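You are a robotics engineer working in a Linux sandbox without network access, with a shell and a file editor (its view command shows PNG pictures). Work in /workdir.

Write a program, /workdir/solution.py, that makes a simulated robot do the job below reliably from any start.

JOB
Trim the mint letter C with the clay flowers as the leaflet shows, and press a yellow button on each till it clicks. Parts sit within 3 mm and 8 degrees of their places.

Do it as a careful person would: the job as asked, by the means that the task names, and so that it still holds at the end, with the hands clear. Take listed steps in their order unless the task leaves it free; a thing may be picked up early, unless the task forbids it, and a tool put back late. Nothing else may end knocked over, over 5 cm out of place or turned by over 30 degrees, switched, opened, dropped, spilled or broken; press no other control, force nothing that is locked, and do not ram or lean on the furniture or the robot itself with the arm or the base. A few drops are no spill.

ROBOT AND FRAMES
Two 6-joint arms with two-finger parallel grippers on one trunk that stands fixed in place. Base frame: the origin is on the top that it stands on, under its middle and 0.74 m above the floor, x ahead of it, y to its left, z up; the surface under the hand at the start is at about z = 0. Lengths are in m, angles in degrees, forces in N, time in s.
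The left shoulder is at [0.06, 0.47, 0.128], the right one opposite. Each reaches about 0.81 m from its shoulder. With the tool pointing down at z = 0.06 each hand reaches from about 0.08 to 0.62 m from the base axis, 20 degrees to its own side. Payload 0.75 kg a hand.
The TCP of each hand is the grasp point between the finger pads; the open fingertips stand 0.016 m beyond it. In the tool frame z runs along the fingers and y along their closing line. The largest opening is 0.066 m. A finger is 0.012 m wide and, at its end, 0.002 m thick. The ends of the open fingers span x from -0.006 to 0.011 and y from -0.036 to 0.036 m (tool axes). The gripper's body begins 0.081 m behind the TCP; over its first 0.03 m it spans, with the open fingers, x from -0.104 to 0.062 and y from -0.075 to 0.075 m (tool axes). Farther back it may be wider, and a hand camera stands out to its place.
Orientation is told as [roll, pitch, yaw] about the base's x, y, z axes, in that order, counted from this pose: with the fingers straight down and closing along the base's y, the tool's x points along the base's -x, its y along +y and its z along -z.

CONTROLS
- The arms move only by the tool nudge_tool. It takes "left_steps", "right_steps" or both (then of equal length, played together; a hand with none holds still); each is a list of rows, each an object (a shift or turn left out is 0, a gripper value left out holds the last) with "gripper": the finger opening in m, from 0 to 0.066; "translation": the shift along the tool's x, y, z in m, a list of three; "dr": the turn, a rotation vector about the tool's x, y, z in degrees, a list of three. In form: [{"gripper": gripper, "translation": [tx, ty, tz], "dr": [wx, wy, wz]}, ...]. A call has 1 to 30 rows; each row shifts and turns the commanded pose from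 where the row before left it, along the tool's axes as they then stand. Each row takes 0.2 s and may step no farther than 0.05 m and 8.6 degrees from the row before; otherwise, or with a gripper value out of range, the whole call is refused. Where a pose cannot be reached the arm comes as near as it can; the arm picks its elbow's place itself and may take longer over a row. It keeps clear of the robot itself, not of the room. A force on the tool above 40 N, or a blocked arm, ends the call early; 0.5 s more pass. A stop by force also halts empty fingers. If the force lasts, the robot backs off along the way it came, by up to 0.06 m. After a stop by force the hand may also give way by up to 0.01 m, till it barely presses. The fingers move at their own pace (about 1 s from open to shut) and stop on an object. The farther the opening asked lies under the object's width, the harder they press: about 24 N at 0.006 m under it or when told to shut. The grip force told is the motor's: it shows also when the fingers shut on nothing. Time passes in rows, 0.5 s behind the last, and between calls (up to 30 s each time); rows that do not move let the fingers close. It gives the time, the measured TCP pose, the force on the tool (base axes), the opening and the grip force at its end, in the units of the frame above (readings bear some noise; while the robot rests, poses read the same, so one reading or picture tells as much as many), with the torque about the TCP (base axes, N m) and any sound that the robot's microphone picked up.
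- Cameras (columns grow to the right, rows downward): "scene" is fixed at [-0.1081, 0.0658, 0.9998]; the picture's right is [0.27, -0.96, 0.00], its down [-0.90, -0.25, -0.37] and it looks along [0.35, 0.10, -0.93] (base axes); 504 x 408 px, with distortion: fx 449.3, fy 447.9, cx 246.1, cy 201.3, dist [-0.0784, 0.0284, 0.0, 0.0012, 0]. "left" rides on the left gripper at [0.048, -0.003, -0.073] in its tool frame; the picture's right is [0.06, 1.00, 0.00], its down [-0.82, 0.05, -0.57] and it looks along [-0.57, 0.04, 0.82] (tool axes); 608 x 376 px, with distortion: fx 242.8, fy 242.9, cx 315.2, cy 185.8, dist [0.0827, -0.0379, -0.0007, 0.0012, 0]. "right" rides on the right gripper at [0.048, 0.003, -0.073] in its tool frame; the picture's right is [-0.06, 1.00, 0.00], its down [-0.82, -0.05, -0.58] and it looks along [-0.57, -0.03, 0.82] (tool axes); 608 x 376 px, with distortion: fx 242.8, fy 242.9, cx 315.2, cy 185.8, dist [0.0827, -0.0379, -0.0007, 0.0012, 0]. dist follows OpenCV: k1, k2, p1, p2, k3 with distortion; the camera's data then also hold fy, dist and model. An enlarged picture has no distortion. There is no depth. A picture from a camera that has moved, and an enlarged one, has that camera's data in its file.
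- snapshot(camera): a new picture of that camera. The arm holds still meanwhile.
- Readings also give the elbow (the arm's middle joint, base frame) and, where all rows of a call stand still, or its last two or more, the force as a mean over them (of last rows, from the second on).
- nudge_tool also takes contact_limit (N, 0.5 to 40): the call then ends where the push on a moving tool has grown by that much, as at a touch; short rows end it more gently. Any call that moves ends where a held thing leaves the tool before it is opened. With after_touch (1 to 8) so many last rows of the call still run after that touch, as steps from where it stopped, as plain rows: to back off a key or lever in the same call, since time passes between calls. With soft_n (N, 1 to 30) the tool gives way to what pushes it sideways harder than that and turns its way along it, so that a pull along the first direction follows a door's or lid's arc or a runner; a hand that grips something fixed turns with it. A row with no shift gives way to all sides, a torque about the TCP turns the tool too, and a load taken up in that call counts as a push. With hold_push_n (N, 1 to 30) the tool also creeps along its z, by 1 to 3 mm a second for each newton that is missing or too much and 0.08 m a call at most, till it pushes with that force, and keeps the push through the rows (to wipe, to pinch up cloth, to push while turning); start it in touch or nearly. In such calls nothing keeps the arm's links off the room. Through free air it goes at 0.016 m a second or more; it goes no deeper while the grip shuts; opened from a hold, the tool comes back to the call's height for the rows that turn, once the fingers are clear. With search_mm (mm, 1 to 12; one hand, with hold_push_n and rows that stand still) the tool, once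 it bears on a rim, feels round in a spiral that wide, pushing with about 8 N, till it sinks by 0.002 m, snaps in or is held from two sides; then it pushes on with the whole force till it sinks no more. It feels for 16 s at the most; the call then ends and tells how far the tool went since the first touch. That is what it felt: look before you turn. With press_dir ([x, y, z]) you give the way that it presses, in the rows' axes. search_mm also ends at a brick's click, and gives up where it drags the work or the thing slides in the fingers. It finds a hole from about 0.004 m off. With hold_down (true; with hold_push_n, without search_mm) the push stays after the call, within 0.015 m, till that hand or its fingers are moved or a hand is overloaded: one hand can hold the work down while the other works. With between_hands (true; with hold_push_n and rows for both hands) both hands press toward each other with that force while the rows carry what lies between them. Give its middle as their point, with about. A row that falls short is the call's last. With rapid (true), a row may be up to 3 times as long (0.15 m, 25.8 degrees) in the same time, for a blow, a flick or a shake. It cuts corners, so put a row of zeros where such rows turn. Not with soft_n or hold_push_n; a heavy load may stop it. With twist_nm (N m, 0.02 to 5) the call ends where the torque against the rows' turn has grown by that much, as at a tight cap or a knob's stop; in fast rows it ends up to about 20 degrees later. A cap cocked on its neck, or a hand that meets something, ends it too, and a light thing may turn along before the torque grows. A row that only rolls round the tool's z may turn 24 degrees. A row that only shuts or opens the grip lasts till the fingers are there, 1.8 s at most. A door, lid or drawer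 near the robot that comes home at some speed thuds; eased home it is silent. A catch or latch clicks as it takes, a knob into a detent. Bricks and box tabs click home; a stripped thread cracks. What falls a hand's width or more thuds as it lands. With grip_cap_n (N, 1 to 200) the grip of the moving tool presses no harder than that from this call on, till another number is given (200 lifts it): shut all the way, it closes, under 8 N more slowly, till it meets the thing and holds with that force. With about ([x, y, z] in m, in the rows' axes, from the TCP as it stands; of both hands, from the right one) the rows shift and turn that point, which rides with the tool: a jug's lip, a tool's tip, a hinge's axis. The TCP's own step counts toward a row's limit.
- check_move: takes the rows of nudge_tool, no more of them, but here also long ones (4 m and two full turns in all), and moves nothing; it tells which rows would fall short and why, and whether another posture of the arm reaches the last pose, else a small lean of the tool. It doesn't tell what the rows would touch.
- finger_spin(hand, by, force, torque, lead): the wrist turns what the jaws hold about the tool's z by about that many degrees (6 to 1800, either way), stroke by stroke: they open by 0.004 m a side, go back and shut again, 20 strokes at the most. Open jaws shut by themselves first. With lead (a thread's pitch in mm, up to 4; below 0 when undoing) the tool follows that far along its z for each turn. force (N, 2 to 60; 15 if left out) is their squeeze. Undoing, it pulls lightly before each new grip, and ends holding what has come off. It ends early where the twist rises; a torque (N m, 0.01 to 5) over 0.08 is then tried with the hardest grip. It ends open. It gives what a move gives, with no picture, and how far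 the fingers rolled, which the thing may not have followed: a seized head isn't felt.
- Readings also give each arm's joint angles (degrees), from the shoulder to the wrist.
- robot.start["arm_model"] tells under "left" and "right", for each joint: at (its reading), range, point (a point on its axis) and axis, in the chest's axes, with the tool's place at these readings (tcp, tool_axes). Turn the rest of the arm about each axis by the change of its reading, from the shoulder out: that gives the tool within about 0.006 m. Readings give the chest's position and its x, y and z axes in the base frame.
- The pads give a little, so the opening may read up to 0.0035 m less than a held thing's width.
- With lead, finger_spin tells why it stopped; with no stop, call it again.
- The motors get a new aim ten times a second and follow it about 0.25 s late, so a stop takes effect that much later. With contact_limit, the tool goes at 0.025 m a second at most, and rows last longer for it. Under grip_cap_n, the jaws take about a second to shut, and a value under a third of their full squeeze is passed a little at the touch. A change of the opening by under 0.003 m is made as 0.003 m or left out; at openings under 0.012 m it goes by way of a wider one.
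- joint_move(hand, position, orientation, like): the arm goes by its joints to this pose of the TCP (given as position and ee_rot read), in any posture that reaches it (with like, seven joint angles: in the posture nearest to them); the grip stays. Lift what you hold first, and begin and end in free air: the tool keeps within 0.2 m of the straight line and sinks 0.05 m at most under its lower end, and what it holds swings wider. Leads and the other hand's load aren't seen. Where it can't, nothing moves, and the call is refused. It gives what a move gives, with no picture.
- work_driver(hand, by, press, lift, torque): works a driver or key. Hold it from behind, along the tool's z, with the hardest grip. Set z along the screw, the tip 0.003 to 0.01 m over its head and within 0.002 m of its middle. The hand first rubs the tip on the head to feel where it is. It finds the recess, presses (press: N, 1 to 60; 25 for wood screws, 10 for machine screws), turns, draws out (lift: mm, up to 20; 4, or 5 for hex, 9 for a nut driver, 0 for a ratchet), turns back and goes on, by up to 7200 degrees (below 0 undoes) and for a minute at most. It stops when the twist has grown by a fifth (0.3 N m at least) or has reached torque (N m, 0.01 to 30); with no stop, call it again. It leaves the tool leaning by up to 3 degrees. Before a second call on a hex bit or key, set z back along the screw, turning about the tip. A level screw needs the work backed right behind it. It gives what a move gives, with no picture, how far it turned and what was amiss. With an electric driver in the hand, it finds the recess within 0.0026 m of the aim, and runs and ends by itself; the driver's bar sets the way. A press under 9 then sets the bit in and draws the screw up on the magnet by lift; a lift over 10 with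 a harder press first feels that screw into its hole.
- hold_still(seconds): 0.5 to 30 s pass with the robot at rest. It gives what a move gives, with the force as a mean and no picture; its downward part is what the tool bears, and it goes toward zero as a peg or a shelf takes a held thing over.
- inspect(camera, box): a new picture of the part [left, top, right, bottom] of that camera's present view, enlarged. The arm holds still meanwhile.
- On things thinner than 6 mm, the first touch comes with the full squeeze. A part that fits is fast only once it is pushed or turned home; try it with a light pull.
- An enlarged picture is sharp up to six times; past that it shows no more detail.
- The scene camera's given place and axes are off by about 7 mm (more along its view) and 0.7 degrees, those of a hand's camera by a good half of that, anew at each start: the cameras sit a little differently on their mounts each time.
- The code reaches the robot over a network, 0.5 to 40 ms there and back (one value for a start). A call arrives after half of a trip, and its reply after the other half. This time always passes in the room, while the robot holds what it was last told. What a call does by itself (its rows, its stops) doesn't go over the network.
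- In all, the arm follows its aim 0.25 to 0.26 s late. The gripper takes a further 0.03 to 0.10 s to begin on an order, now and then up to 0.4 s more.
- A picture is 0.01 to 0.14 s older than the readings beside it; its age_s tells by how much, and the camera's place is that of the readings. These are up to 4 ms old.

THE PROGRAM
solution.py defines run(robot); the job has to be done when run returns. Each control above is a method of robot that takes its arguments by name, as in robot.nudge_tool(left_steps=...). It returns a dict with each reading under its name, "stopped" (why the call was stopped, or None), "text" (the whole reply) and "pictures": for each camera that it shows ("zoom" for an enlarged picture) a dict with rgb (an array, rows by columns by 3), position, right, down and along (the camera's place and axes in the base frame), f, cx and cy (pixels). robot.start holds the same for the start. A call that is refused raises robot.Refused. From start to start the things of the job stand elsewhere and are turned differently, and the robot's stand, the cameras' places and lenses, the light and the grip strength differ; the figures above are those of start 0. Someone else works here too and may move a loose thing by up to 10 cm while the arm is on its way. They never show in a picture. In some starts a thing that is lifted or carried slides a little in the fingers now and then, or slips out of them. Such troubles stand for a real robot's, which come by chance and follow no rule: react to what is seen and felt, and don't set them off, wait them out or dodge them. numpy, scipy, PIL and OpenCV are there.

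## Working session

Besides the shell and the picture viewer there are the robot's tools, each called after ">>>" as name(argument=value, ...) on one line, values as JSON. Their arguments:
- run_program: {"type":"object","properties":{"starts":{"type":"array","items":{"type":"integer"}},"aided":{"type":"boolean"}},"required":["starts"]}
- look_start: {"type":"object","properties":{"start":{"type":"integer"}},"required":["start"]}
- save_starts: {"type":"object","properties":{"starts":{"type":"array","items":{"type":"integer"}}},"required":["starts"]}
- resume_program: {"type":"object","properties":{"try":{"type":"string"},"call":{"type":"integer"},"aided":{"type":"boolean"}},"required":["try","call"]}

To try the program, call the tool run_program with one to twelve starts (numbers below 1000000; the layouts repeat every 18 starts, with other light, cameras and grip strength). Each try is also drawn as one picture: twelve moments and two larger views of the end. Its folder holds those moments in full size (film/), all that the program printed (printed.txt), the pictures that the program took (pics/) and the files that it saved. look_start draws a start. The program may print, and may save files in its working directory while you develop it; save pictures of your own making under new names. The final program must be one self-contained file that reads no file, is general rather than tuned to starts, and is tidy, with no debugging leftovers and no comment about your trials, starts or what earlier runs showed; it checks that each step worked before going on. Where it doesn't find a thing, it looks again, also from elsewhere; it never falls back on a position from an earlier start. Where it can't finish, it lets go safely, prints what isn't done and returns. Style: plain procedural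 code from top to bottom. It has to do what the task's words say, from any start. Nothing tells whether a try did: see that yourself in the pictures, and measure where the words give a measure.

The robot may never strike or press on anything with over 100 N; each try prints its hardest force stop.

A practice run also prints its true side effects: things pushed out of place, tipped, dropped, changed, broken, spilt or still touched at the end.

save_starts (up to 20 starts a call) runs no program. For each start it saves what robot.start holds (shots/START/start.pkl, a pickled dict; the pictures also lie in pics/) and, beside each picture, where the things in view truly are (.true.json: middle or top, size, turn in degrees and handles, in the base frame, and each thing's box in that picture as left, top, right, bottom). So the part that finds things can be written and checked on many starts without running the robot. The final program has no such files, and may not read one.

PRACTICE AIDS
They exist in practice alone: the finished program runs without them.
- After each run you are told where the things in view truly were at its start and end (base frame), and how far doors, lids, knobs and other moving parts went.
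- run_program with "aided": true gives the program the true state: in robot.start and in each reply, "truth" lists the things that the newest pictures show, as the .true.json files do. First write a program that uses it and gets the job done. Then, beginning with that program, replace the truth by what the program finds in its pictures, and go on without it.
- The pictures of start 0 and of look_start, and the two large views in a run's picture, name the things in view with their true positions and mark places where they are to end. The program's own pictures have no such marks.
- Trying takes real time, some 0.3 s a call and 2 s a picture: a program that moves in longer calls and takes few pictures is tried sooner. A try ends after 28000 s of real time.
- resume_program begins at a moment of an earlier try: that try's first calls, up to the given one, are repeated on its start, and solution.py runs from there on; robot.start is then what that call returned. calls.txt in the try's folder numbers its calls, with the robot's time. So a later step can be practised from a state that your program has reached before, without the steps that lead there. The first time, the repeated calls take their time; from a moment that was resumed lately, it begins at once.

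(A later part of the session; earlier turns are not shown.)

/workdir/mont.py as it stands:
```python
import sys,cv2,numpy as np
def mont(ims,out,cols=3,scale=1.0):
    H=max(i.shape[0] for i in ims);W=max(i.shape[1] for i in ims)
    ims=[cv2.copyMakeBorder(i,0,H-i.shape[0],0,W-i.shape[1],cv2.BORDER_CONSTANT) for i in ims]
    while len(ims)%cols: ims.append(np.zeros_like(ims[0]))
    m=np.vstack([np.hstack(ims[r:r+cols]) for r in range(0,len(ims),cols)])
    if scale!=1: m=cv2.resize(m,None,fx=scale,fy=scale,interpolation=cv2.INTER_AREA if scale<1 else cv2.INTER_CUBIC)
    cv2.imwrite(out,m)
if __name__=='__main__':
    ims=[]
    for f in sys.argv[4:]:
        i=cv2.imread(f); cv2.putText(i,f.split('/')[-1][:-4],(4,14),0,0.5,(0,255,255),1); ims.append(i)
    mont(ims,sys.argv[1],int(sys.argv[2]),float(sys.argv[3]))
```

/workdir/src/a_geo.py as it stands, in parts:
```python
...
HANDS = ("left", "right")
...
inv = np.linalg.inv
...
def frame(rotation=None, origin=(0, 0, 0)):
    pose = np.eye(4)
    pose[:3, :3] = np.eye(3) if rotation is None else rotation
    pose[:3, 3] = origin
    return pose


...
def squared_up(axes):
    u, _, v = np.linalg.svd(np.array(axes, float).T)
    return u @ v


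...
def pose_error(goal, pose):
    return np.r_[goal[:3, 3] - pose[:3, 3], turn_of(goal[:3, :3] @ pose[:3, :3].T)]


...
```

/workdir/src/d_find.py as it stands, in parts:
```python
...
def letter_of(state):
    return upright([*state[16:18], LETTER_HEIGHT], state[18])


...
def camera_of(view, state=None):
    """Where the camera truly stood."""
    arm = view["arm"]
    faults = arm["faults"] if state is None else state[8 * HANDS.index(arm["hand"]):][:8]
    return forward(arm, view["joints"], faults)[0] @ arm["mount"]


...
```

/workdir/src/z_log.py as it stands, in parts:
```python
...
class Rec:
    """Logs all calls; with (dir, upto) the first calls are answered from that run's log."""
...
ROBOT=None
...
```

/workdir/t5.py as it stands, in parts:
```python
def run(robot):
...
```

```bash
cd /workdir && cat src/e_plan.py src/f_act.py
```

```text
# ---- Planning ----

LEANS = np.radians([0, -8, 8, -16, 16, -24, 24, -32, 32])
SHARE = np.linspace(0, 1, 9)[:, None]


def hand_points(opening):
    """Points all over the fingers, the camera and the gripper's body."""
    fingers = [[x, side * (opening / 2 + y), -up] for up in (0, 0.01, 0.02, 0.03, 0.045, 0.06, 0.08)
               for x in (-0.005 - 0.37 * up, 0, 0.005 + 0.18 * up) for y in (0, 0.001 + 0.5 * up) for side in (1, -1)]
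    camera = [[x, y, z] for x, z in ((0.061, -0.075), (0.076, -0.094)) for y in (-0.022, 0, 0.022)]
    body = [[x, y, z] for x in np.linspace(-0.108, 0.06, 7) for y in np.linspace(-0.075, 0.075, 7)
            for z in (-0.095, -0.13, -0.19)]
    return np.array(fingers + camera + body)


def beside_post(points, centre, radius, top):
    return np.maximum(norm(points[:, :2] - centre, axis=1) - radius, points[:, 2] - top)


def tall_gap(job, points):
    """How far points keep from the leaflet, the robot's mast and its shoulders."""
    pole = np.outer(np.maximum(points[:, 2] - 0.09, 0), [-0.34, 0])
    gaps = [beside_post(points, [-0.004, 0], 0.05, 0.05), beside_post(points, [0, 0], 0.032, 0.105),
            beside_post(points, pole, 0.018, 1)]
    gaps += [beside_post(points, arm["shoulder"][:2], 0.065, 0.2) for arm in job["arms"].values()]
    if job["leaflet"] is not None:
        x, y, z = apply(inv(job["leaflet"]), points).T
        front = z * np.sin(LEAFLET_LEAN) - x * np.cos(LEAFLET_LEAN)
        gaps.append(np.max([front, np.abs(y) - LEAFLET_WIDTH / 2, x - LEAFLET_DEPTH, z - LEAFLET_HEIGHT], 0))
    return np.min(gaps)


def low_gap(job, points, place):
    """How far points keep from the letter and from the loose parts other than the one at this place."""
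    local = apply(inv(letter_of(job["state"])), points[points[:, 2] < 0.1])
    gaps = [beside_post(local, peg[:2], 0.009, 0.024).min() for peg in PEGS]
    if place[2] < LETTER_HEIGHT / 2:
        gaps.append(np.maximum(beside_letter(local), local[:, 2] - 0.005).min())
    gaps += [beside_post(points, part["place"][:2], WIDTH[part["kind"]] / 2, part["place"][2] + 0.012).min()
             for part in job["loose"] if 0.02 < norm(part["place"] - place) < 0.12]
    return min(gaps)


def strain(arm, hand):
    """How awkward a hand pose is for the arm."""
    wrist = hand[:3, 3] - 0.214 * hand[:3, 2] - arm["shoulder"]
    twist = abs(posture_of(arm, hand)[3])
    return (max(0, (norm(wrist) - 0.47) / 0.04) ** 2 + 100 * (norm(wrist) > 0.585)
            + max(0, (0.18 - norm(wrist[:2])) / 0.03) ** 2 + 0.05 * twist + 100 * (twist > 2.8))


def grip_of(kind, lean):
    """The hand's pose in a part's frame. On a flower each finger comes between two petals."""
    return frame(turn(UP * np.pi / 12) @ turn([0, lean, 0]) @ POINTING_DOWN, UP * (0.0014 + 0.0045 * abs(np.sin(lean))))


def best_turn(job, arm, kind, place, grip, on_peg):
    """Of the poses that look the same for a part at this place, the best for this grip: its cost, and the pose."""
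    count = 24 if kind == "button" else 12
    body, options = hand_points(WIDTH[kind] + 0.012), []
    for k in range(count):
        part = place @ upright([0, 0, 0], 2 * np.pi * k / count)
        hand = part @ grip
        cost = strain(arm, hand)
        if cost < 100:
            points = apply(hand, body)
            cost += np.exp(min(5, (0.022 - tall_gap(job, points)) / 0.006))
            if on_peg:
                inward = job["state"][16:18] - place[:2, 3]
                cost += 1.5 * (1 - hand[:2, 0] @ inward / norm(inward) / norm(hand[:2, 0]))
            else:
                cost += np.exp(min(5, (0.01 - low_gap(job, points, place[:3, 3])) / 0.004))
        options.append((cost, part))
    return min(options, key=lambda option: option[0])


def best_carry(job, arm, kind, source, target, on_peg):
    """The cost of carrying a part from one place to another, and the best lean of the hand for it."""
    options = []
    for lean in LEANS:
        grip = grip_of(kind, lean)
        cost = (lean / 0.35) ** 2 + best_turn(job, arm, kind, source, grip, False)[0]
        if cost < min([100] + [option[0] for option in options]):
            options.append((cost + best_turn(job, arm, kind, target, grip, on_peg)[0], lean))
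    return min(options, default=(np.inf, 0.0))


def free_spot(job, part):
    """A clear place on the table that both arms reach well."""
    spots = np.array([[x, y, 0] for x in np.arange(0.1, 0.36, 0.01) for y in np.arange(-0.12, 0.121, 0.01)])
    others = np.array([other["place"] for other in job["loose"] if other is not part] + [[0, 0, 0]])
    room = np.minimum(norm(spots[:, None] - others, axis=2).min(1) - 0.025,
                      beside_letter(apply(inv(letter_of(job["state"])), spots)))
    room = np.minimum(room, [tall_gap(job, spot[None] + 0.1 * UP) - 0.07 for spot in spots])
    far = np.max([norm((spots - arm["shoulder"])[:, :2], axis=1) for arm in job["arms"].values()], 0)
    return upright(spots[np.argmin(np.exp((0.06 - room) / 0.01) + (np.maximum(far - 0.5, 0) / 0.04) ** 2)])


def plan_carry(job, part, seat):
    """The arm and lean that take a part to its seat, or else to a spot from which the other arm can."""
    source, kind, options = upright(part["place"]), part["kind"], []
    for arm in job["arms"].values():
        cost, lean = best_carry(job, arm, kind, source, seat, True)
        options.append((cost, arm, lean, None))
    if min(option[0] for option in options) > 6:
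        spot = free_spot(job, part)
        onward = min(best_carry(job, arm, kind, spot, seat, True)[0] for arm in job["arms"].values())
        for arm in job["arms"].values():
            cost, lean = best_carry(job, arm, kind, source, spot, False)
            options.append((cost + onward + 2, arm, lean, spot))
    cost, arm, lean, spot = min(options, key=lambda option: option[0])
    if cost > 150:
        raise RuntimeError(f"no arm reaches the {part['colour']} part and its peg")
    return arm, lean, spot


def travel(job, arm, goal, grip=None):
    """Takes the hand over the low things and round the tall ones to a pose. The other arm is parked first."""
    for other in job["arms"].values():
        if other is not arm and job["working"] is other:
            park(job, other)
    job["working"] = arm
    start, end = posture_of(arm, hand_of(arm)), posture_of(arm, goal)
    lifted, over = start.copy(), end.copy()
    lifted[2], over[2] = max(start[2], TRAVEL_HEIGHT), max(end[2], TRAVEL_HEIGHT)
    drawn_in = [np.r_[posture[0], min(posture[1], 0.26), posture[2:]] for posture in (lifted, over)]
    level = [np.r_[posture[:3], other[3:]] for posture, other in ((lifted, over), (over, lifted))]
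    body = hand_points(max(arm["opening"], grip or 0))

    def gap_along(route):
        postures = np.vstack([a + SHARE * (b - a) for a, b in zip(route, route[1:])])
        return tall_gap(job, np.vstack([apply(pose_of(arm, posture), body) for posture in postures]))

    routes = [[lifted, *between, over] for between in ([], level[:1], level[1:], drawn_in[:1], drawn_in[1:], drawn_in)]
    enough = min(0.03, gap_along([lifted, lifted]), gap_along([over, over])) - 0.003
    route = next((route for route in routes if gap_along(route) > enough), None) or max(routes, key=gap_along)
    if start[2] < TRAVEL_HEIGHT - 0.01:
        go(arm, pose_of(arm, lifted))
    for posture in route[1:]:
        go(arm, pose_of(arm, posture), grip)
    if end[2] < over[2]:
        go(arm, goal)


def park(job, arm):
    job["working"] = None
    travel(job, arm, pose_of(arm, [0, 0.22, 0.2, 0, 0, 0]))
    job["working"] = None


# ---- Looking round ----

# Bearing (inward) and distance from the shoulder of the points from which an arm looks over the table.
LOOKOUTS = [(0.95, 0.35), (0.4, 0.34), (1.3, 0.33), (0.75, 0.48)]


def sweep(job, arm, bearing, distance, height=0.22):
    """Turns the camera all round above a point, and halts for each picture."""
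    twists = np.radians([-150, -90, -30, 30, 90, 150])
    for twist in twists if posture_of(arm, hand_of(arm))[3] < 0 else twists[::-1]:
        goal = pose_of(arm, [bearing, distance, height, twist, 0, 0])
        if tall_gap(job, apply(goal, hand_points(OPEN))) > 0.02:
            travel(job, arm, goal, OPEN)
            yield


def locate_letter(job, view):
    """The letter's pose, if the view shows it: where it was, or elsewhere."""
    found = track_letter(job, view) if job["letter seen"] else None
    return find_letter(job, view) if found is None else found


def study_letter(job, arm):
    """Looks at the letter from two sides, as near as the arm gets with ease."""
    bearing, distance = posture_of(arm, letter_of(job["state"]) @ frame(POINTING_DOWN))[:2]
    seen = False
    for twist, back in ((-0.5, 0.04), (0.5, 0.1)):
        goal = pose_of(arm, [bearing, min(distance - back, 0.5), 0.15, twist, 0, 0])
        if tall_gap(job, apply(goal, hand_points(OPEN))) > 0.02:
            travel(job, arm, goal, OPEN)
            seen |= locate_letter(job, look(arm)) is not None
    return seen


def survey(job):
    """Calibrates the cameras and arms and finds the letter, the leaflet and the loose parts."""
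    arms = sorted(job["arms"].values(), key=lambda arm: abs(hand_of(arm)[1, 3]))
    job["working"], views = arms[1], []
    for bearing, distance in LOOKOUTS:
        for arm in arms:
            own = [look(arm) for _ in sweep(job, arm, -bearing * np.sign(arm["shoulder"][1]), distance)]
            arm["calibrated"] = arm.get("calibrated") or calibrate_mount(arm, own)
            views += [without_fingers(view) for view in own]
        for view in sorted(views, key=lambda view: -view["clear"][shows(view, "mint")].sum(dtype=int)):
            if not job["letter seen"]:
                find_letter(job, view)
        find_leaflet(job, views)
        if job["letter seen"] and job["leaflet"] is not None and all(arm["calibrated"] for arm in arms):
            break
    else:
        raise RuntimeError("the letter, the leaflet or the fingertips could not be made out")
    for arm in arms[::-1]:
        study_letter(job, arm)
    for view in views:
        track_letter(job, view)
    find_leaflet(job, views)
    for view in views:
        note_parts(job, spot_parts(job, view))


def nearest_arm(job, place):
    return min(job["arms"].values(), key=lambda arm: norm((arm["shoulder"] - place)[:2]))


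def search(job, place, found):
    """Looks for the letter and the loose parts, first round a place and then all over the table, till found()."""
    arm = job["working"] or nearest_arm(job, place)
    bearing, distance = posture_of(arm, frame(POINTING_DOWN, place))[:2]
    lookouts = [(arm, bearing, np.clip(distance, 0.22, 0.48), 0.16)]
    if not arm["held"]:
        lookouts += [(each, -bearing * np.sign(each["shoulder"][1]), distance, 0.22)
                     for bearing, distance in LOOKOUTS for each in job["arms"].values()]
    for arm, *lookout in lookouts:
        for _ in sweep(job, arm, *lookout):
            if not job["letter seen"]:
                find_letter(job, look(arm))
            look_round(job, arm, hand_of(arm)[:3, 3], 0.2)
            if found():
                return True
    return False


# ---- Handling the parts ----

def name_of(kind, colour):
    return f"{colour} button" if kind == "button" else f"{kind} {colour} flower"


def like(pose, model, kind):
    """Of the poses that look the same for a part, the one turned most nearly like the model."""
    yaw = yaw_of(inv(pose) @ model)
    return pose @ upright([0, 0, 0], yaw if kind == "button" else yaw - wrap(yaw, np.pi / 6))


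def measure_part(job, arm, part, pose):
    """The pose of a part that rests about at this pose."""
    kind, view = part["kind"], close_look(arm, pose[:3, 3])
    starts = PETAL_STARTS[:1 if kind == "button" else 3]
    found = observe(job, view, kind, part["colour"], lambda state: upright([*pose[:2, 3], part["place"][2]], yaw_of(pose)),
                    spread_of([0.05, 0.05, 0.001], [1.5, 1.5, 20]), 0.004, starts)
    if found is None:
        raise RuntimeError(f"the {name_of(kind, part['colour'])} was lost from sight")
    return upright(found[:3, 3], yaw_of(found))


def pick_up(job, arm, part, lean):
    """Grips a loose part and lifts it."""
    kind, colour, grip = part["kind"], part["colour"], grip_of(part["kind"], lean)
    pose = best_turn(job, arm, kind, upright(part["place"]), grip, False)[1]
    travel(job, arm, raised(pose @ grip, TRAVEL_HEIGHT), OPEN)
    alike = [other for other in look_round(job, arm, part["place"], 0.05) if (other["kind"], other["colour"]) == (kind, colour)]
    if not alike:
        return
    part = min(alike, key=lambda other: norm(other["place"] - part["place"]))
    job["loose"] = [other for other in job["loose"] if norm(other["place"] - part["place"]) > 0.012]
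    pose = best_turn(job, arm, kind, measure_part(job, arm, part, upright(part["place"])), grip, False)[1]
    travel(job, arm, raised(pose @ grip, 0.02), WIDTH[kind] + 0.012)
    for height in (0.006, 0.0, None, None, None):
        pose = like(measure_part(job, arm, part, pose), pose, kind)
        error = pose_error(pose @ grip, hand_of(arm))[:3]
        dbg('pick', height, pose[:3, 3] * 1e3, error * 1e3)
        if height is None and norm(error[:2]) < 0.0012 and abs(error[2]) < 0.0008:
            break
        if height is None:
            steer(arm, error * [1, 1, abs(error[2]) > 0.0006])
        else:
            go(arm, raised(pose @ grip, height), pace=0.01)
    part["pose"] = inv(hand_of(arm) @ arm["mount"]) @ pose
    set_grip(arm, WIDTH[kind] - 0.008)
    dbg('grip', arm['opening'], arm['gripping'])
    if not arm["gripping"]:
        raise RuntimeError(f"the fingers missed the {name_of(kind, colour)}")
    arm["held"] = part
    go(arm, raised(hand_of(arm), 0.02), pace=0.01)
    measure_held(arm)


def measure_held(arm):
    """Measures anew how the held part lies before the camera."""
    part = arm["held"]
    view = look(arm, apply(part["pose"], 0.005 * UP), 0.03 + 0.8 * WIDTH[part["kind"]])
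    for reach, degrees in ((0.002, 3), (0.005, 10)):
        found = fit(view, SHAPES[part["kind"]], part["colour"], part["pose"], spread_of(reach, degrees), reach + 0.001)
        dbg('held', round(found['share'], 2), found['count'], found['shift'][:3] * 1e3, np.degrees(found['shift'][3:]), arm['opening'])
        if found["share"] > 0.65:
            part["pose"] = found["pose"]
            return
    raise RuntimeError(f"the {name_of(part['kind'], part['colour'])} doesn't lie right in the fingers")


def hand_for(arm, pose):
    """The hand's pose that brings the held part to a pose."""
    return pose @ inv(arm["mount"] @ arm["held"]["pose"])


def let_go(arm, kind):
    set_grip(arm, WIDTH[kind] + 0.01)
    arm["held"] = None
    go(arm, raised(hand_of(arm), 0.035), pace=0.015)


def set_down(job, arm, spot):
    """Lays the held part on the table."""
    part = arm["held"]
    spot = best_turn(job, arm, part["kind"], spot, hand_for(arm, np.eye(4)), False)[1]
    travel(job, arm, hand_for(arm, raised(spot, 0.015)))
    go(arm, hand_for(arm, raised(spot, -0.0005)), pace=0.005)
    let_go(arm, part["kind"])
    job["loose"].append(dict(part, place=spot[:3, 3], doubt=0.0))


def offset_from_seat(job, arm, peg):
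    """The seat's pose, and how far the held part is from it, as seen now."""
    measure_held(arm)
    view = look(arm)
    letter = track_letter(job, view)
    if letter is None:
        job["letter seen"] = False
        raise RuntimeError("the letter is not where it was seen")
    pose = camera_of(view) @ arm["held"]["pose"]
    seat = like(seat_of(letter, arm["held"]["kind"], peg), pose, arm["held"]["kind"])
    dbg('offset', pose_error(pose, seat)[:3] * 1e3, np.degrees(pose_error(pose, seat)[3:]))
    return seat, pose_error(pose, seat)


def line_up(job, arm, peg, tip):
    """Brings the held part over its peg, just above the height of the peg's tip."""
    kind = arm["held"]["kind"]
    seat = best_turn(job, arm, kind, seat_of(letter_of(job["state"]), kind, peg), hand_for(arm, np.eye(4)), True)[1]
    travel(job, arm, hand_for(arm, raised(seat, TRAVEL_HEIGHT - seat[2, 3])))
    for attempt in range(14):
        seat, offset = offset_from_seat(job, arm, peg)
        aside, gap = norm(offset[:2]), offset[2] - tip
        if aside < 0.0004 and gap < 0.003 and norm(offset[3:]) < 0.045:
            return
        if aside > 0.003 or norm(offset[3:]) > 0.04 or gap > 0.012:
            go(arm, hand_for(arm, raised(seat, tip + 0.007)), pace=0.01)
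        else:
            steer(arm, np.r_[-offset[:2], 0 if 0.0005 < gap < 0.003 else 0.002 - gap])
    raise RuntimeError("the part could not be lined up with its peg")


def thread_flower(job, arm, peg):
    line_up(job, arm, peg, PEG_HEIGHT)
    steer(arm, -0.007 * UP)
    for height in (0.005, 0.0008, None):
        loosen_letter(job, 0.0005, 0.3)
        offset = offset_from_seat(job, arm, peg)[1]
        if norm(offset[:2]) > 0.002 or offset[2] > (0.003 if height is None else PEG_HEIGHT - 0.001):
            raise RuntimeError("the flower did not go down on its peg")
        if height is not None:
            steer(arm, np.r_[-offset[:2], height - offset[2]])
    let_go(arm, arm["held"]["kind"])


def press_button(job, arm, peg):
    tip = PEG_HEIGHT - FLOWER_HEIGHT
    line_up(job, arm, peg, tip)
    for force in (3, 6, 10, 15):
        reply = command(arm, [{}] * 8, hold_push_n=force, press_dir=(-hand_of(arm)[2, :3]).tolist())
        arm["aim"] = None
        loosen_letter(job, 0.001, 0.5)
        dbg('press', force, reply.get('heard'), reply['stopped'], reply[arm['hand'] + '_force'])
        if any(sound in reply.get("heard", "") for sound in ("snap", "click")):
            job["placed"].add(BUTTONS[peg])
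            let_go(arm, "button")
            return
        offset = offset_from_seat(job, arm, peg)[1]
        if norm(offset[:2]) > 0.0015 or (force > 3 and offset[2] > tip - 0.002):
            break
    raise RuntimeError("the button did not click")


def sits_right(job, arm, step):
    """Whether the hand's camera shows a part in its place on the letter."""
    peg, kind, colour = step
    loosen_letter(job, 0.0005, 0.3)
    letter = track_letter(job, look(arm))
    if letter is None:
        return False
    seat = seat_of(letter, kind, peg)
    view = without_placed(job, close_look(arm, seat[:3, 3]), job["placed"] & set(BUTTONS) - {step})
    found = fit(view, SHAPES[kind], colour, inv(camera_of(view)) @ seat, spread_of(0.002, [2, 2, 15]), 0.003, PETAL_STARTS)
    shift = found["shift"]
    dbg('sits', step, round(found['share'], 2), found['count'], shift[:3] * 1e3, np.degrees(shift[3:]))
    turned = 0 if kind == "button" else wrap(shift[5], np.pi / 6)
    return found["share"] > 0.6 and norm(shift[:3]) < 0.0025 and norm([*shift[3:5], turned]) < np.radians(6)
```

```bash
cd /workdir && cat src/g_run.py src/z_log.py dev.py pic.py
```

```text
# ---- The job ----

def loose_parts(job, step):
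    return [part for part in job["loose"] if (part["kind"], part["colour"]) == step[1:]]


def fetch(job, step):
    """Picks up a part for a step. One that no arm can take all the way is laid down where the other arm gets it."""
    if not loose_parts(job, step) and not search(job, job["last place"], lambda: loose_parts(job, step)):
        raise RuntimeError(f"no {name_of(*step[1:])} was found")
    peg, kind, _ = step
    part = min(loose_parts(job, step), key=lambda part: part["doubt"] if kind != "button" else -part["place"][1] - 30 * part["place"][2])
    job["loose"] = [other for other in job["loose"] if other is not part]
    job["last place"] = part["place"]
    arm, lean, spot = plan_carry(job, part, seat_of(letter_of(job["state"]), kind, peg))
    dbg('PLAN', step, np.round(part['place'] * 1e3), arm['hand'], np.degrees(lean), None if spot is None else spot[:2, 3])
    pick_up(job, arm, part, lean)
    if arm["held"] and spot is not None:
        set_down(job, arm, spot)


def check_step(job, step):
    """Whether a part sits right, looked at from up to three sides."""
    seat = seat_of(letter_of(job["state"]), *step[1::-1])
    arm = nearest_arm(job, seat[:3, 3])
    for lean in np.radians([0, 16, -16]):
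        grip = grip_of("button", lean)
        cost, pose = best_turn(job, arm, "button", raised(seat, 0.05), grip, True)
        if cost < 100:
            travel(job, arm, pose @ grip, OPEN)
            if sits_right(job, arm, step):
                return True
    return False


def put_on(job, arm, step):
    """Puts the held part on its peg."""
    peg, kind, colour = step
    if kind == "button":
        press_button(job, arm, peg)
        sits_right(job, arm, step)
        return
    thread_flower(job, arm, peg)
    job["placed"].add(step)
    if not (sits_right(job, arm, step) or check_step(job, step)):
        job["placed"].remove(step)
        raise RuntimeError(f"the {name_of(kind, colour)} doesn't sit right")


def recover(job):
    """Gets the working hand clear after a mishap, and looks where the letter and the parts are now."""
    arm = job["working"]
    part = arm["held"]
    set_grip(arm, WIDTH[part["kind"]] - 0.008 if part else arm["opening"] + 0.01)
    if not arm["gripping"]:
        arm["held"] = None
    job["last place"] = hand_of(arm)[:3, 3]
    go(arm, raised(hand_of(arm), max(0.01, TRAVEL_HEIGHT + 0.01 - hand_of(arm)[2, 3])), pace=0.01)
    loosen_letter(job, 0.002, 1)
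    if not job["letter seen"] and not study_letter(job, arm):
        search(job, letter_of(job["state"])[:3, 3], lambda: job["letter seen"])
    if arm["held"]:
        part["mishaps"] = part.get("mishaps", 0) + 1
        if part["mishaps"] > 1:
            part["mishaps"] = 0
            set_down(job, arm, free_spot(job, part))
    elif part:
        count = len(loose_parts(job, (None, part["kind"], part["colour"])))
        search(job, job["last place"], lambda: len(loose_parts(job, (None, part["kind"], part["colour"]))) > count)


def do_steps(job, steps):
    """Works through steps in their order, and then checks them all. Returns whether all are done."""
    mishaps = 0
    for _ in range(8 * len(steps)):
        try:
            step = next((step for step in steps if step not in job["placed"]), None)
            if step is None:
                job["placed"] -= {step for step in steps if not check_step(job, step)}
                if job["placed"] >= set(steps):
                    return True
            elif job["working"] and job["working"]["held"]:
                put_on(job, job["working"], step)
            else:
                fetch(job, step)
        except (RuntimeError, job["robot"].Refused) as mishap:
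            print("Mishap:", mishap)
            dbg("MISHAP", mishap)
            mishaps += 1
            if mishaps > 6:
                break
            recover(job)
    return False


def run(robot):
    job = new_job(robot)
    try:
        survey(job)
        job["last place"] = letter_of(job["state"])[:3, 3]
        if do_steps(job, DESIGN):
            letter = letter_of(job["state"])
            do_steps(job, sorted(BUTTONS, key=lambda step: -apply(letter, PEGS[step[0]])[1]))
    except (RuntimeError, robot.Refused) as mishap:
        print("Stopped:", mishap)
    arm = job["working"]
    if arm and arm["held"]:
        set_down(job, arm, free_spot(job, arm["held"]))
    if arm:
        park(job, arm)
    for peg, kind, colour in DESIGN + BUTTONS:
        if (peg, kind, colour) not in job["placed"]:
            print(f"Not done: the {name_of(kind, colour)} on peg {peg + 1} from the letter's upper end.")


import pickle as _pickle, time as _time, traceback as _tb, glob as _glob, os as _os
def load_log(d):
    log=_pickle.load(open(d+'/log.pkl','rb')); files=sorted(_glob.glob(d+'/pics/*.png'),key=lambda f:(int(_os.path.basename(f).split('_')[0]),f)); k=0
    need=[(c,r['pictures'][c]) for n,kw,r in log for c in sorted(r.get('pictures') or {}) if 'file' not in r['pictures'][c]]
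    for (c,p),f in zip(need,files[len(files)-len(need):]):
        assert f.endswith(c+'.png'),(f,c); p['file']=_os.path.abspath(f)
    return log
def with_rgb(r):
    for p in (r.get('pictures') or {}).values():
        if 'rgb' not in p: p['rgb']=cv2.imread(p['file'])[:,:,::-1].copy()
    return r
class Done(BaseException): pass
class Rec:
    """Logs all calls; with (dir, upto) the first calls are answered from that run's log."""
    def __init__(s,robot,d=None,upto=0):
        s._r=robot; s.old=load_log('/workdir/runs/'+d) if d else None; s.upto=min(upto,len(s.old)-1) if d else 0
        s.start=with_rgb(s.old[0][2]) if d else robot.start
        s.Refused=robot.Refused if robot is not None else KeyError
        s.log=[('start',{},s.start)]; s.n=0; s.last=s.start; s.truth=s.start.get('truth'); s.notes=[]
    def __getattr__(s,name):
        def call(**kw):
            if s.n<s.upto:
                if s.old[s.n+1][0]!=name: raise Done(s.n+1,name,s.old[s.n+1][0])
                r=with_rgb(s.old[s.n+1][2])
            elif s._r is None: raise Done(s.n+1,name)
            else: r=getattr(s._r,name)(**kw)
            s.n+=1
            s.log.append((name,kw,r))
            if 'left_position' in r: s.last=r
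            if r.get('truth') is not None: s.truth=r['truth']
            return r
        return call
    def save(s):
        if s._r is None: return
        out=[(n,kw,{k:(v if k!='pictures' else {c:{a:b for a,b in p.items() if a!='rgb'} for c,p in v.items()}) for k,v in r.items()}) for n,kw,r in s.log]
        _pickle.dump(out,open('log.pkl','wb')); _pickle.dump(s.notes,open('notes.pkl','wb'))
np.set_printoptions(suppress=True,linewidth=200,precision=2)
ROBOT=None
_LINES=[]
def dbg(*a):
    _LINES.append(' '.join(str(x) for x in [getattr(ROBOT,'n','')]+[round(float(x),4) if isinstance(x,(float,np.floating)) else x for x in a]))
    if getattr(ROBOT,'_r',None) is None and not globals().get('QUIET'): print(_LINES[-1])
def save_dbg():
    open('dbg.txt','w').write('\n'.join(_LINES)+'\n')
import json,pickle,glob,sys,types,os
for _f in sorted(glob.glob('/workdir/src/[a-z]_*.py')): exec(compile(open(_f).read(),_f,'exec'))
from scipy.optimize import least_squares
from mont import mont
np.set_printoptions(suppress=True,linewidth=200,precision=2)
def loadpic(f):
    p=json.load(open(f[:-4]+'.json')); p['rgb']=cv2.imread(f)[:,:,::-1].copy(); return p
def draw(view,shape,colour,pose,z=2,im=None):
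    if im is None: im=cv2.resize(view['rgb'][:,:,::-1].astype(np.uint8),None,fx=z,fy=z,interpolation=cv2.INTER_CUBIC)
    px,n,pull=outline(view,shape,pose)
    if len(px)==0: return im
    sc=norm(pull[:,:3],axis=1)*1e-3
    off=edge_offsets(edge_layers(view,colour),px,n,1.5+0.5*sc)
    for p,o,s in zip(px,off,sc):
        cv2.circle(im,tuple(np.round(((p+0.5)*z-0.5)*8).astype(int)),8,(255,0,0) if abs(o)<0.6+0.3*s else (0,0,255),-1,cv2.LINE_AA,3)
    return im
def Replay(d,upto=10**9): return Rec(None,d.split('/')[-1],upto)
import sys,pickle,glob,os,cv2
exec(open('/workdir/dev.py').read())
d=sys.argv[1]; log=load_log('runs/'+d); ims=[]
for a in sys.argv[4:]:
    lo,hi=(a.split('-')*2)[:2]
    for n in range(int(lo),int(hi)+1):
        for c,p in (log[n][2].get('pictures') or {}).items():
            i=cv2.imread(p['file']); cv2.putText(i,f'{n} {c}',(4,20),0,0.7,(0,255,255),2); ims.append(i)
mont(ims,'v/a.png',int(sys.argv[2]),float(sys.argv[3]))
```

View /workdir/start0/pics/000_scene.png

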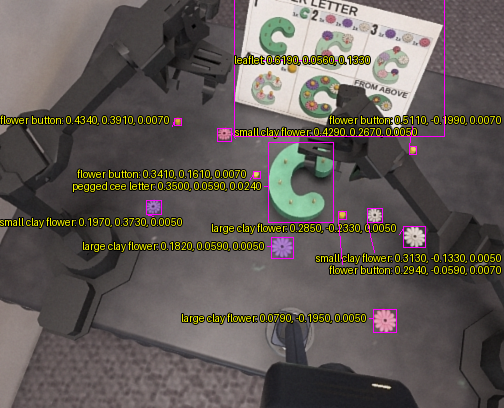

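```bash
cd /workdir && ls runs runs/014_start3 | head -60; cat t5.py; cat j1.py j2.py; cat last.sh
```

```text
runs:
002_start6
003_start6
004_start6
005_start6
006_start6
007_start18
007_start19
007_start20
007_start21
007_start22
007_start23
007_start24
007_start25
007_start26
008_start27
008_start28
008_start29
008_start30
008_start31
008_start32
008_start33
008_start34
008_start35
009_start0
009_start1
009_start2
009_start3
009_start4
009_start5
010_start5
011_start0
011_start3
012_start3
013_start3
014_start0
014_start3
015_start3
016_start3

runs/014_start3:
calls.txt
dbg.txt
film
film.png
log.pkl
notes.pkl
pics
printed.txt
solution.py
track.pkl

def run(robot):
    global ROBOT
    ROBOT=robot=Rec(robot); rng=np.random.default_rng(1)
    job=new_job(robot); arm=job['arms']['right']
    go(arm,pose_of(arm,[0.2,0.4,0.15,0,0,0])); go(arm,pose_of(arm,[0.2,0.5,0.08,0,0,0]))
    out=[]
    for j,B,hold in ((0,0.3,1),(0,0.6,1),(0,0.6,2),(2,0.7,1),(2,0.7,2),(2,1.3,2),(2,-1.3,2),(4,1.2,2),(4,2,2),(3,1.2,2),(1,1.0,2)):
        q=arm['joints'].copy(); mid=q+usual_lag(arm,q).mean(0); mid[2]+=0.003
        for k in range(12):
            a=mid.copy(); a[j]+=np.radians(rng.uniform(-.3,.3))+(0.02 if j==1 else 0); b=a.copy(); b[j]-=np.radians(B+(2.4 if j==1 else 0))
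            r=send(arm,[forward(arm,x)[0] for x in [b]*hold+[a]])
            out.append((j,B,hold,a-q,arm['read pose'].copy(),forward(arm,q)))
    _pickle.dump(out,open('land.pkl','wb'))
    out=[]
    for tw,lean in ((0,-0.4),(1.5,-0.4),(0,0.3)):
        go(arm,pose_of(arm,[0.0,0.45,0.06,tw,lean,0]),0.01); go(arm,pose_of(arm,[0.0,0.45,0.01,tw,lean,0]))
        q=arm['joints'].copy(); J=forward(arm,q)[1]; base=inverse(arm,arm['aim'],q)
        try:
          for F in (4,8,12,16,20,24,28):
            a=base+J[2]*-F/np.array([80,80,80,25,25,25])
            r=send(arm,[forward(arm,a)[0]]*4)
            out.append((tw,lean,F,a-arm['joints'],arm['read pose'].copy(),forward(arm,arm['joints'])[1],r['right_mean force'],r['right_force'],r['right_wrist_torque']))
        except RuntimeError as e: print(e)
        go(arm,raised(hand_of(arm),0.06))
    _pickle.dump(out,open('push.pkl','wb')); robot.save()
exec(open('dev.py').read())
def track(d):
    log=load_log('runs/'+d); R=types.SimpleNamespace(start=with_rgb(log[0][2]))
    arms={h:new_arm(R,h,np.zeros(8)) for h in HANDS}; out={h:[] for h in HANDS}; t=0
    for n,(name,kw,r) in enumerate(log[1:],1):
        t0=t; t=r.get('t',t)
        for h,a in arms.items():
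            rows=[]; qa=None
            if name=='joint_move' and kw['hand']==h:
                a['aim']=frame(Rotation.from_euler('xyz',kw['orientation'],degrees=True).as_matrix()@POINTING_DOWN,kw['position'])@FINGERTIPS
            if name=='nudge_tool' and h+'_steps' in kw and a['aim'] is not None:
                q=a['joints']
                for row in kw[h+'_steps']:
                    a['aim']=a['aim']@inv(FINGERTIPS)@frame(turn(np.radians(row.get('dr',[0,0,0]))),row.get('translation',[0,0,0]))@FINGERTIPS
                    q=inverse(a,a['aim'],q); rows.append(q)
                if r['stopped'] or 'hold_push_n' in kw: a['aim']=None
            if h+'_position' in r: take_readings(a,r)
            elif r.get('pictures') and kw.get('camera')==h:
                p=list(r['pictures'].values())[0]; a['joints']=inverse(a,frame(squared_up([p['right'],p['down'],p['along']]),p['position'])@inv(a['read mount']),a['joints'])
            else: continue
            out[h].append(dict(n=n,name=name,t=r.get('t'),rows=np.array(rows),q=a['joints'].copy(),aim=None if a['aim'] is None else inverse(a,a['aim'],a['joints']),force=r.get(h+'_force'),torque=r.get(h+'_wrist_torque'),J=forward(a,a['joints'])[1],P=forward(a,a['joints'])[0],sh=a['shoulder'],grip=r.get(h+'_grip_force')))
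    return out
if __name__=='__main__':
    for d in sys.argv[1:]: pickle.dump(track(d),open(f'runs/{d}/track.pkl','wb'))
exec(open('dev.py').read())
def moves(d,h):
    T=pickle.load(open(f'runs/{d}/track.pkl','rb'))[h]; out=[]; last=None
    for e in T:
        if e['name'] not in('nudge_tool','joint_move'): continue
        if last is not None and len(e['rows']) and e['aim'] is not None and last['aim'] is not None:
            out.append(dict(n=e['n'],rows=len(e['rows']),before=np.degrees(last['aim']-last['q']),da=np.degrees(e['aim']-last['aim']),dq=np.degrees(e['q']-last['q']),after=np.degrees(e['aim']-e['q']),r=norm((e['P'][:3,3]-e['sh'])[:2]),q=np.degrees(e['q'])))
        last=e
    return out
if __name__=='__main__':
  im=np.full((4*330,6*320,3),255,np.uint8)
  for row,(d,h) in enumerate([(d,h) for d in ('014_start3','014_start0') for h in HANDS]):
    M=[m for m in moves(d,h) if m['rows']<=4 and np.abs(m['da']).max()<4]
    for j in range(6):
        x0,y0=320*j+160,330*row+165; S=[100,40,70,100,100,100][j]
        for k in np.arange(-4,4.1,0.5):
            if abs(k*S)<155:
                cv2.line(im,(int(x0+k*S),y0-155),(int(x0+k*S),y0+155),(0,0,0) if k==0 else (215,215,215)); cv2.line(im,(x0-155,int(y0-k*S)),(x0+155,int(y0-k*S)),(0,0,0) if k==0 else (215,215,215))
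        cv2.line(im,(x0-150,y0+150),(x0+150,y0-150),(200,200,255))
        for m in M:
            x,y=(m['before'][j]+m['da'][j])*S,m['dq'][j]*S
            big=np.abs(m['dq'][1:3]).max()>0.15
            if abs(x)<158 and abs(y)<160: cv2.circle(im,(int(x0+x),int(y0-y)),2,(0,0,255) if big else (255,0,0),-1)
        cv2.putText(im,f'{d[-6:]} {h} j{j}',(x0-155,y0-145),0,0.45,(0,0,0))
  cv2.imwrite('v/a.png',im)
#!/bin/bash
ls -d runs/* | tail -${1:-1}
```

```bash
cd /workdir && grep -n -B3 -A6 'press' runs/014_start0/dbg.txt | grep -v '^[0-9]*.[0-9]* fit' | cut -c1-170 | head -120; cat runs/014_start0/printed.txt
```

```text
729-600 held 0.94 34 [ 0.03  0.03 -0.06] [0.13 0.06 0.02] 0.0152
731-601 offset [-0.14  0.36  8.24] [-1.6  -0.38  0.01]
732:602 press 3 None None [5.9, -7.9, 1.8]
733-603 held 0.94 34 [ 0.08  0.02 -0.3 ] [-0.24  0.46 -0.01] 0.0152
735-604 offset [ 3.28 -4.52  7.01] [-3.49 -1.57  0.05]
736-604 MISHAP the button did not click
737-607 short left 6 [-0.04 -0.19  0.27  0.12  0.07  0.24] [-0.  1. -9.]  
738-608 short left 2 [-0.32 -0.02  0.09  0.14  0.1   0.31] [-9. 14. -2.]  
--
854-699 held 0.88 30 [ 0.02  0.01 -0.07] [ 0.12  0.17 -0.06] 0.0152
856-700 offset [-0.22 -0.11  9.68] [ 0.13 -0.05  0.  ]
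857:701 press 3 None None [3.9, -6.7, 2.4]
858-702 held 0.89 33 [ 0.17 -0.02 -1.6 ] [-3.98  5.18 -0.85] 0.0152
860-703 offset [ 3.18 -4.77  7.44] [-6.54 -5.05  0.29]
861-703 MISHAP the button did not click
862-706 short left 5 [-0.07  0.18 -0.36 -0.06  0.27  0.02] [-1.  1. -8.]  
863-707 short left 4 [ 0.11  0.11 -0.01 -0.22 -0.01  0.28] [-10.  11.  -4.]  
--
912-744 held 0.92 34 [-0.01  0.    0.03] [ 0.1  -0.02  0.25] 0.0152
914-745 offset [-0.05  0.13  6.59] [ 0.48 -1.2  -0.  ]
915:746 press 3 None None [2.1, -1.1, 8.2]
916-747 held 0.86 30 [0.1  0.03 0.19] [ 0.67 -1.94  0.39] 0.0152
918-748 offset [-0.45  0.69 -0.59] [ 2.27 -0.8  -0.01]
919:749 press 6 None None [2.8, -2.7, 10.5]
920-750 held 0.89 34 [-0.15  0.01 -0.11] [-0.31  3.35 -1.1 ] 0.0152
922-751 offset [-0.29  0.59 -1.29] [-1.07 -0.94  0.01]
923:752 press 10 snap None [-2.0, 3.4, 15.2]
924-755 short left 5 [-0.01  0.15 -0.18  0.1   0.06 -0.15] [-1.  1. -9.]  
926-757 sits (3, 'button', 'yellow') 1.0 50 [ 0.13 -0.69  0.27] [-0.3   1.57 -1.09]
927-757 PLAN (2, 'button', 'yellow') [472.  34.   0.] left -24.0 None
928-758 short left 18 [-0.03 -0.12 -0.04  0.07  0.01 -0.08] [ 16. -20.   0.]  
--
963-786 held 1.0 38 [ 0.02 -0.01 -0.  ] [-0.21 -0.16  0.12] 0.0152
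965-787 offset [0.11 0.25 7.82] [ 0.31 -0.07  0.  ]
966:788 press 3 None None [-0.2, 2.2, 8.1]
967-789 held 1.0 38 [-0.11 -0.    0.06] [0.07 0.22 0.09] 0.0152
969-790 offset [ 1.77 -0.82  0.6 ] [ 0.02 -0.19 -0.  ]
970-790 MISHAP the button did not click
971-793 short left 6 [-0.01  0.01 -0.03 -0.29  0.06  0.26] [-2.  0. -8.]  
972-794 short left 2 [ 0.02 -0.07  0.34  0.07 -0.02  0.25] [ 3. -3.  5.]  
--
1005-819 held 1.0 38 [ 0.   -0.01 -0.  ] [-0.12 -0.03  0.09] 0.0152
1007-820 offset [-0.04 -0.13  7.48] [-0.64  0.11  0.  ]
1008:821 press 3 None None [-0.1, -1.3, 8.0]
1009-822 held 1.0 38 [-0.1   0.    0.04] [0.11 0.28 0.06] 0.0152
1011-823 offset [ 1.5  -0.87  0.7 ] [-0.71  0.17  0.  ]
1012-823 MISHAP the button did not click
1013-826 short left 6 [ 0.13  0.09 -0.09 -0.14  0.24  0.26] [-1.  0. -8.]  
1014-827 short left 16 [-0.25  0.3   0.25  0.65 -0.01 -0.45] [  5. -12.  -2.]  
--
1078-878 held 1.0 33 [ 0.    0.01 -0.04] [-0.    0.19 -0.18] 0.0152
1080-879 offset [-0.11  0.26  8.22] [-0.81 -1.44 -0.  ]
1081:880 press 3 snap None [0.9, 1.6, 7.2]
1082-883 short left 5 [-0.19 -0.18  0.2   0.12 -0.22 -0.03] [ 0.  1. -8.]  
1084-885 sits (2, 'button', 'yellow') 1.0 50 [0.22 0.52 0.63] [ 0.2   0.92 -2.88]
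1085-885 PLAN (4, 'button', 'yellow') [188. -23.   0.] left -8.0 None
1086-886 short left 22 [ 0.04  0.23 -0.25 -0.06  0.18  0.28] [  6. -20.   1.]  
--
1157-941 held 1.0 35 [ 0.03  0.02 -0.2 ] [-0.2   0.96 -0.22] 0.0152
1159-942 offset [-0.39 -0.04  9.27] [-0.96 -0.27 -0.  ]
1160:943 press 3 None None [5.9, -6.8, 3.2]
1161-944 held 0.97 34 [ 0.03  0.03 -0.24] [-0.45  1.49 -0.07] 0.0152
1163-945 offset [ 2.32 -4.7   7.87] [-2.02 -2.59 -0.04]
1164-945 MISHAP the button did not click
1165-948 short left 5 [-0.11 -0.2   0.19  0.35 -0.23 -0.43] [-1.  1. -8.]  
1166-949 short left 2 [-0.09  0.09 -0.09 -0.1   0.24  0.16] [-8. 11. -1.]  
--
1207-980 held 1.0 35 [-0.02 -0.01  0.05] [ 0.03 -0.2  -0.03] 0.0152
1209-981 offset [0.07 0.27 9.42] [-1.51 -1.06 -0.01]
1210:982 press 3 None None [2.4, -4.1, 8.1]
1211-983 held 1.0 36 [ 0.02  0.04 -0.14] [-0.12  0.64  0.16] 0.0152
1213-984 offset [-0.09 -0.47  0.38] [-1.77 -1.79 -0.03]
1214:985 press 6 snap None [0.2, 1.6, 10.8]
1215-988 short left 5 [-0.06  0.08 -0.62  0.3   0.04 -0.2 ] [-1.  1. -8.]  
1217-990 sits (4, 'button', 'yellow') 1.0 52 [ 0.21 -0.18 -0.41] [2.54 0.33 3.58]
1218-990 PLAN (1, 'button', 'yellow') [283. -54.   0.] left -24.0 None
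1219-991 short left 17 [-0.06  0.52 -0.4  -0.42 -0.15  0.46] [-5. 16. -1.]  
Mishap: the part could not be lined up with its peg
Mishap: the part could not be lined up with its peg
Mishap: the part could not be lined up with its peg
Mishap: the left arm was stopped: stopped in row 25 (left hand): the arm was blocked (arm near the robot's body); the commanded pose is now the measured one
Mishap: the button did not click
Mishap: the part could not be lined up with its peg
Mishap: the button did not click
Mishap: the button did not click
Mishap: the button did not click
Mishap: the button did not click
Mishap: the letter is not where it was seen
Not done: the yellow button on peg 1 from the letter's upper end.
Not done: the yellow button on peg 2 from the letter's upper end.
Not done: the yellow button on peg 6 from the letter's upper end.
```

```bash
cd /workdir && grep -v ' fit ' runs/014_start3/dbg.txt | grep -n -B2 -A4 'press' | cut -c1-150 | head -90; cat runs/014_start3/printed.txt; wc -l runs/014_start*/calls.txt; tail -2 runs/014_start3/calls.txt | cut -c1-200
```

```text
Mishap: the part could not be lined up with its peg
Mishap: the large white flower was lost from sight
Mishap: the part could not be lined up with its peg
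Mishap: the part could not be lined up with its peg
Mishap: the part could not be lined up with its peg
Mishap: the part could not be lined up with its peg
Mishap: the part could not be lined up with its peg
Mishap: the part could not be lined up with its peg
Mishap: the part could not be lined up with its peg
Not done: the yellow button on peg 1 from the letter's upper end.
Not done: the yellow button on peg 2 from the letter's upper end.
Not done: the yellow button on peg 3 from the letter's upper end.
Not done: the yellow button on peg 4 from the letter's upper end.
Not done: the yellow button on peg 5 from the letter's upper end.
Not done: the yellow button on peg 6 from the letter's upper end.
 1015 runs/014_start0/calls.txt
  825 runs/014_start3/calls.txt
 1840 total
824 694.8 s nudge_tool
825 699.4 s nudge_tool
```

```bash
cd /workdir && mkdir -p old/src14 && cp src/*.py old/src14/ && cat > h1.py <<'EOF'
# replay run 014 with the old code, dumping what the held-part and letter fits saw
import sys,glob,pickle,copy
QUIET=True
for _f in sorted(glob.glob('/workdir/old/src14/[a-z]_*.py')): exec(compile(open(_f).read(),_f,'exec'))
d=sys.argv[1]; ROBOT=Rec(None,d,10**9); OUT=[]; MOUNTS={h:[] for h in HANDS}
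_look=look
LAST={}
def look(arm,around=None,size=0.0):
    v=_look(arm,around,size); LAST['zoom' if around is not None else 'full']=(ROBOT.n,v)
    MOUNTS[arm['hand']].append(inv(arm['read pose'])@v['camera'])
    return v
_mh=measure_held
def measure_held(arm):
    p=arm['held']
    if p.get('grasp id') is not p['pose'] and p.get('last') is not p['pose']: p['grasp']=p['pose']; p['gn']=ROBOT.n
    try: _mh(arm)
    finally:
        p['last']=p['pose']
        n,v=LAST['zoom']
        OUT.append(dict(t='held',n=n,gn=p['gn'],kind=p['kind'],colour=p['colour'],grasp=p['grasp'],pose=p['pose'],mount=arm['mount'],hand=arm['hand'],opening=arm['opening'],cam=camera_of(v)))
_ofs=offset_from_seat
def offset_from_seat(job,arm,peg):
    try:
        r=_ofs(job,arm,peg)
    except RuntimeError:
        r=None
    n,v=LAST['full']
    OUT.append(dict(t='letter',n=n,peg=peg,placed=set(job['placed']),cam=camera_of(v),letter=letter_of(job['state']),offset=None if r is None else r[1],seat=None if r is None else r[0],hand=arm['hand']))
    if r is None: raise RuntimeError('x')
    return r
try: run(ROBOT)
except Done as e: print('done',e)
print(ROBOT.n,len(OUT))
pickle.dump(OUT,open(f'runs/{d}/held.pkl','wb'))
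for h in HANDS:
    M=np.array(MOUNTS[h]); m=M.mean(0); m=frame(squared_up(m[:3,:3].T),m[:3,3])
    E=np.array([pose_error(x,m) for x in M]); E[:,:3]*=1e3; E[:,3:]=np.degrees(E[:,3:])
    print(h,len(E),'std',E.std(0),'mad',np.median(np.abs(E),0)); print(E[:6])
EOF
(time python3 h1.py 014_start0 2>&1 | tail -22) & (python3 h1.py 014_start3 2>&1 | tail -18 > /tmp/o3) ; wait; cat /tmp/o3
```

```text
Mishap: the button did not click
Mishap: the button did not click
Mishap: the button did not click
Mishap: x
Not done: the yellow button on peg 1 from the letter's upper end.
Not done: the yellow button on peg 2 from the letter's upper end.
Not done: the yellow button on peg 6 from the letter's upper end.
1015 411
left 451 std [0.56 0.56 0.21 0.06 0.07 0.04] mad [0.47 0.51 0.14 0.05 0.05 0.03]
[[-0.15  0.46 -0.22  0.02 -0.02  0.01]
 [ 0.19  0.49  0.25  0.02 -0.01 -0.06]
 [ 1.06 -0.11  0.2  -0.01 -0.11 -0.01]
 [ 0.85 -0.44  0.22 -0.06 -0.03 -0.01]
 [-0.21 -0.79  0.11 -0.06  0.05  0.03]
 [-0.73 -0.16 -0.1   0.01  0.05 -0.01]]
right 121 std [0.4  0.57 0.22 0.06 0.05 0.04] mad [0.25 0.49 0.14 0.04 0.04 0.03]
[[-0.23 -0.74  0.08 -0.05 -0.04  0.04]
 [ 0.58 -0.28 -0.19 -0.01 -0.11 -0.  ]
 [ 0.71  0.29 -0.03  0.03 -0.06  0.07]
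 [-0.01  0.84  0.01  0.06  0.04  0.02]
 [-0.75  0.19  0.02  0.01  0.04 -0.  ]
 [-0.56 -0.2  -0.03 -0.06  0.02 -0.03]]
Not done: the yellow button on peg 4 from the letter's upper end.
Not done: the yellow button on peg 5 from the letter's upper end.
Not done: the yellow button on peg 6 from the letter's upper end.
825 342
left 301 std [0.31 0.38 0.18 0.07 0.07 0.04] mad [0.22 0.2  0.13 0.05 0.04 0.03]
[[-0.57  0.09  0.03 -0.05 -0.07 -0.03]
 [-0.69 -0.   -0.26 -0.13  0.08  0.02]
 [-0.38  0.44  0.06 -0.2   0.06  0.02]
 [-0.17  1.14  0.13 -0.01  0.2   0.01]
 [ 0.62  0.34  0.12  0.06  0.14 -0.02]
 [ 0.32 -0.07  0.03  0.04  0.05  0.02]]
right 159 std [0.5  0.32 0.19 0.09 0.08 0.04] mad [0.45 0.23 0.14 0.07 0.06 0.03]
[[ 0.34 -0.26 -0.12  0.1   0.03 -0.04]
 [ 0.01 -0.32  0.12  0.1  -0.05  0.  ]
 [-0.38 -0.12 -0.06  0.02 -0.14 -0.04]
 [-0.41  0.23 -0.25 -0.13 -0.02  0.04]
 [ 0.18  0.77  0.07 -0.06  0.04 -0.05]
 [ 0.32  0.37  0.11 -0.02  0.06 -0.04]]
real	0m41.613s
user	0m40.288s
sys	0m0.673s
```

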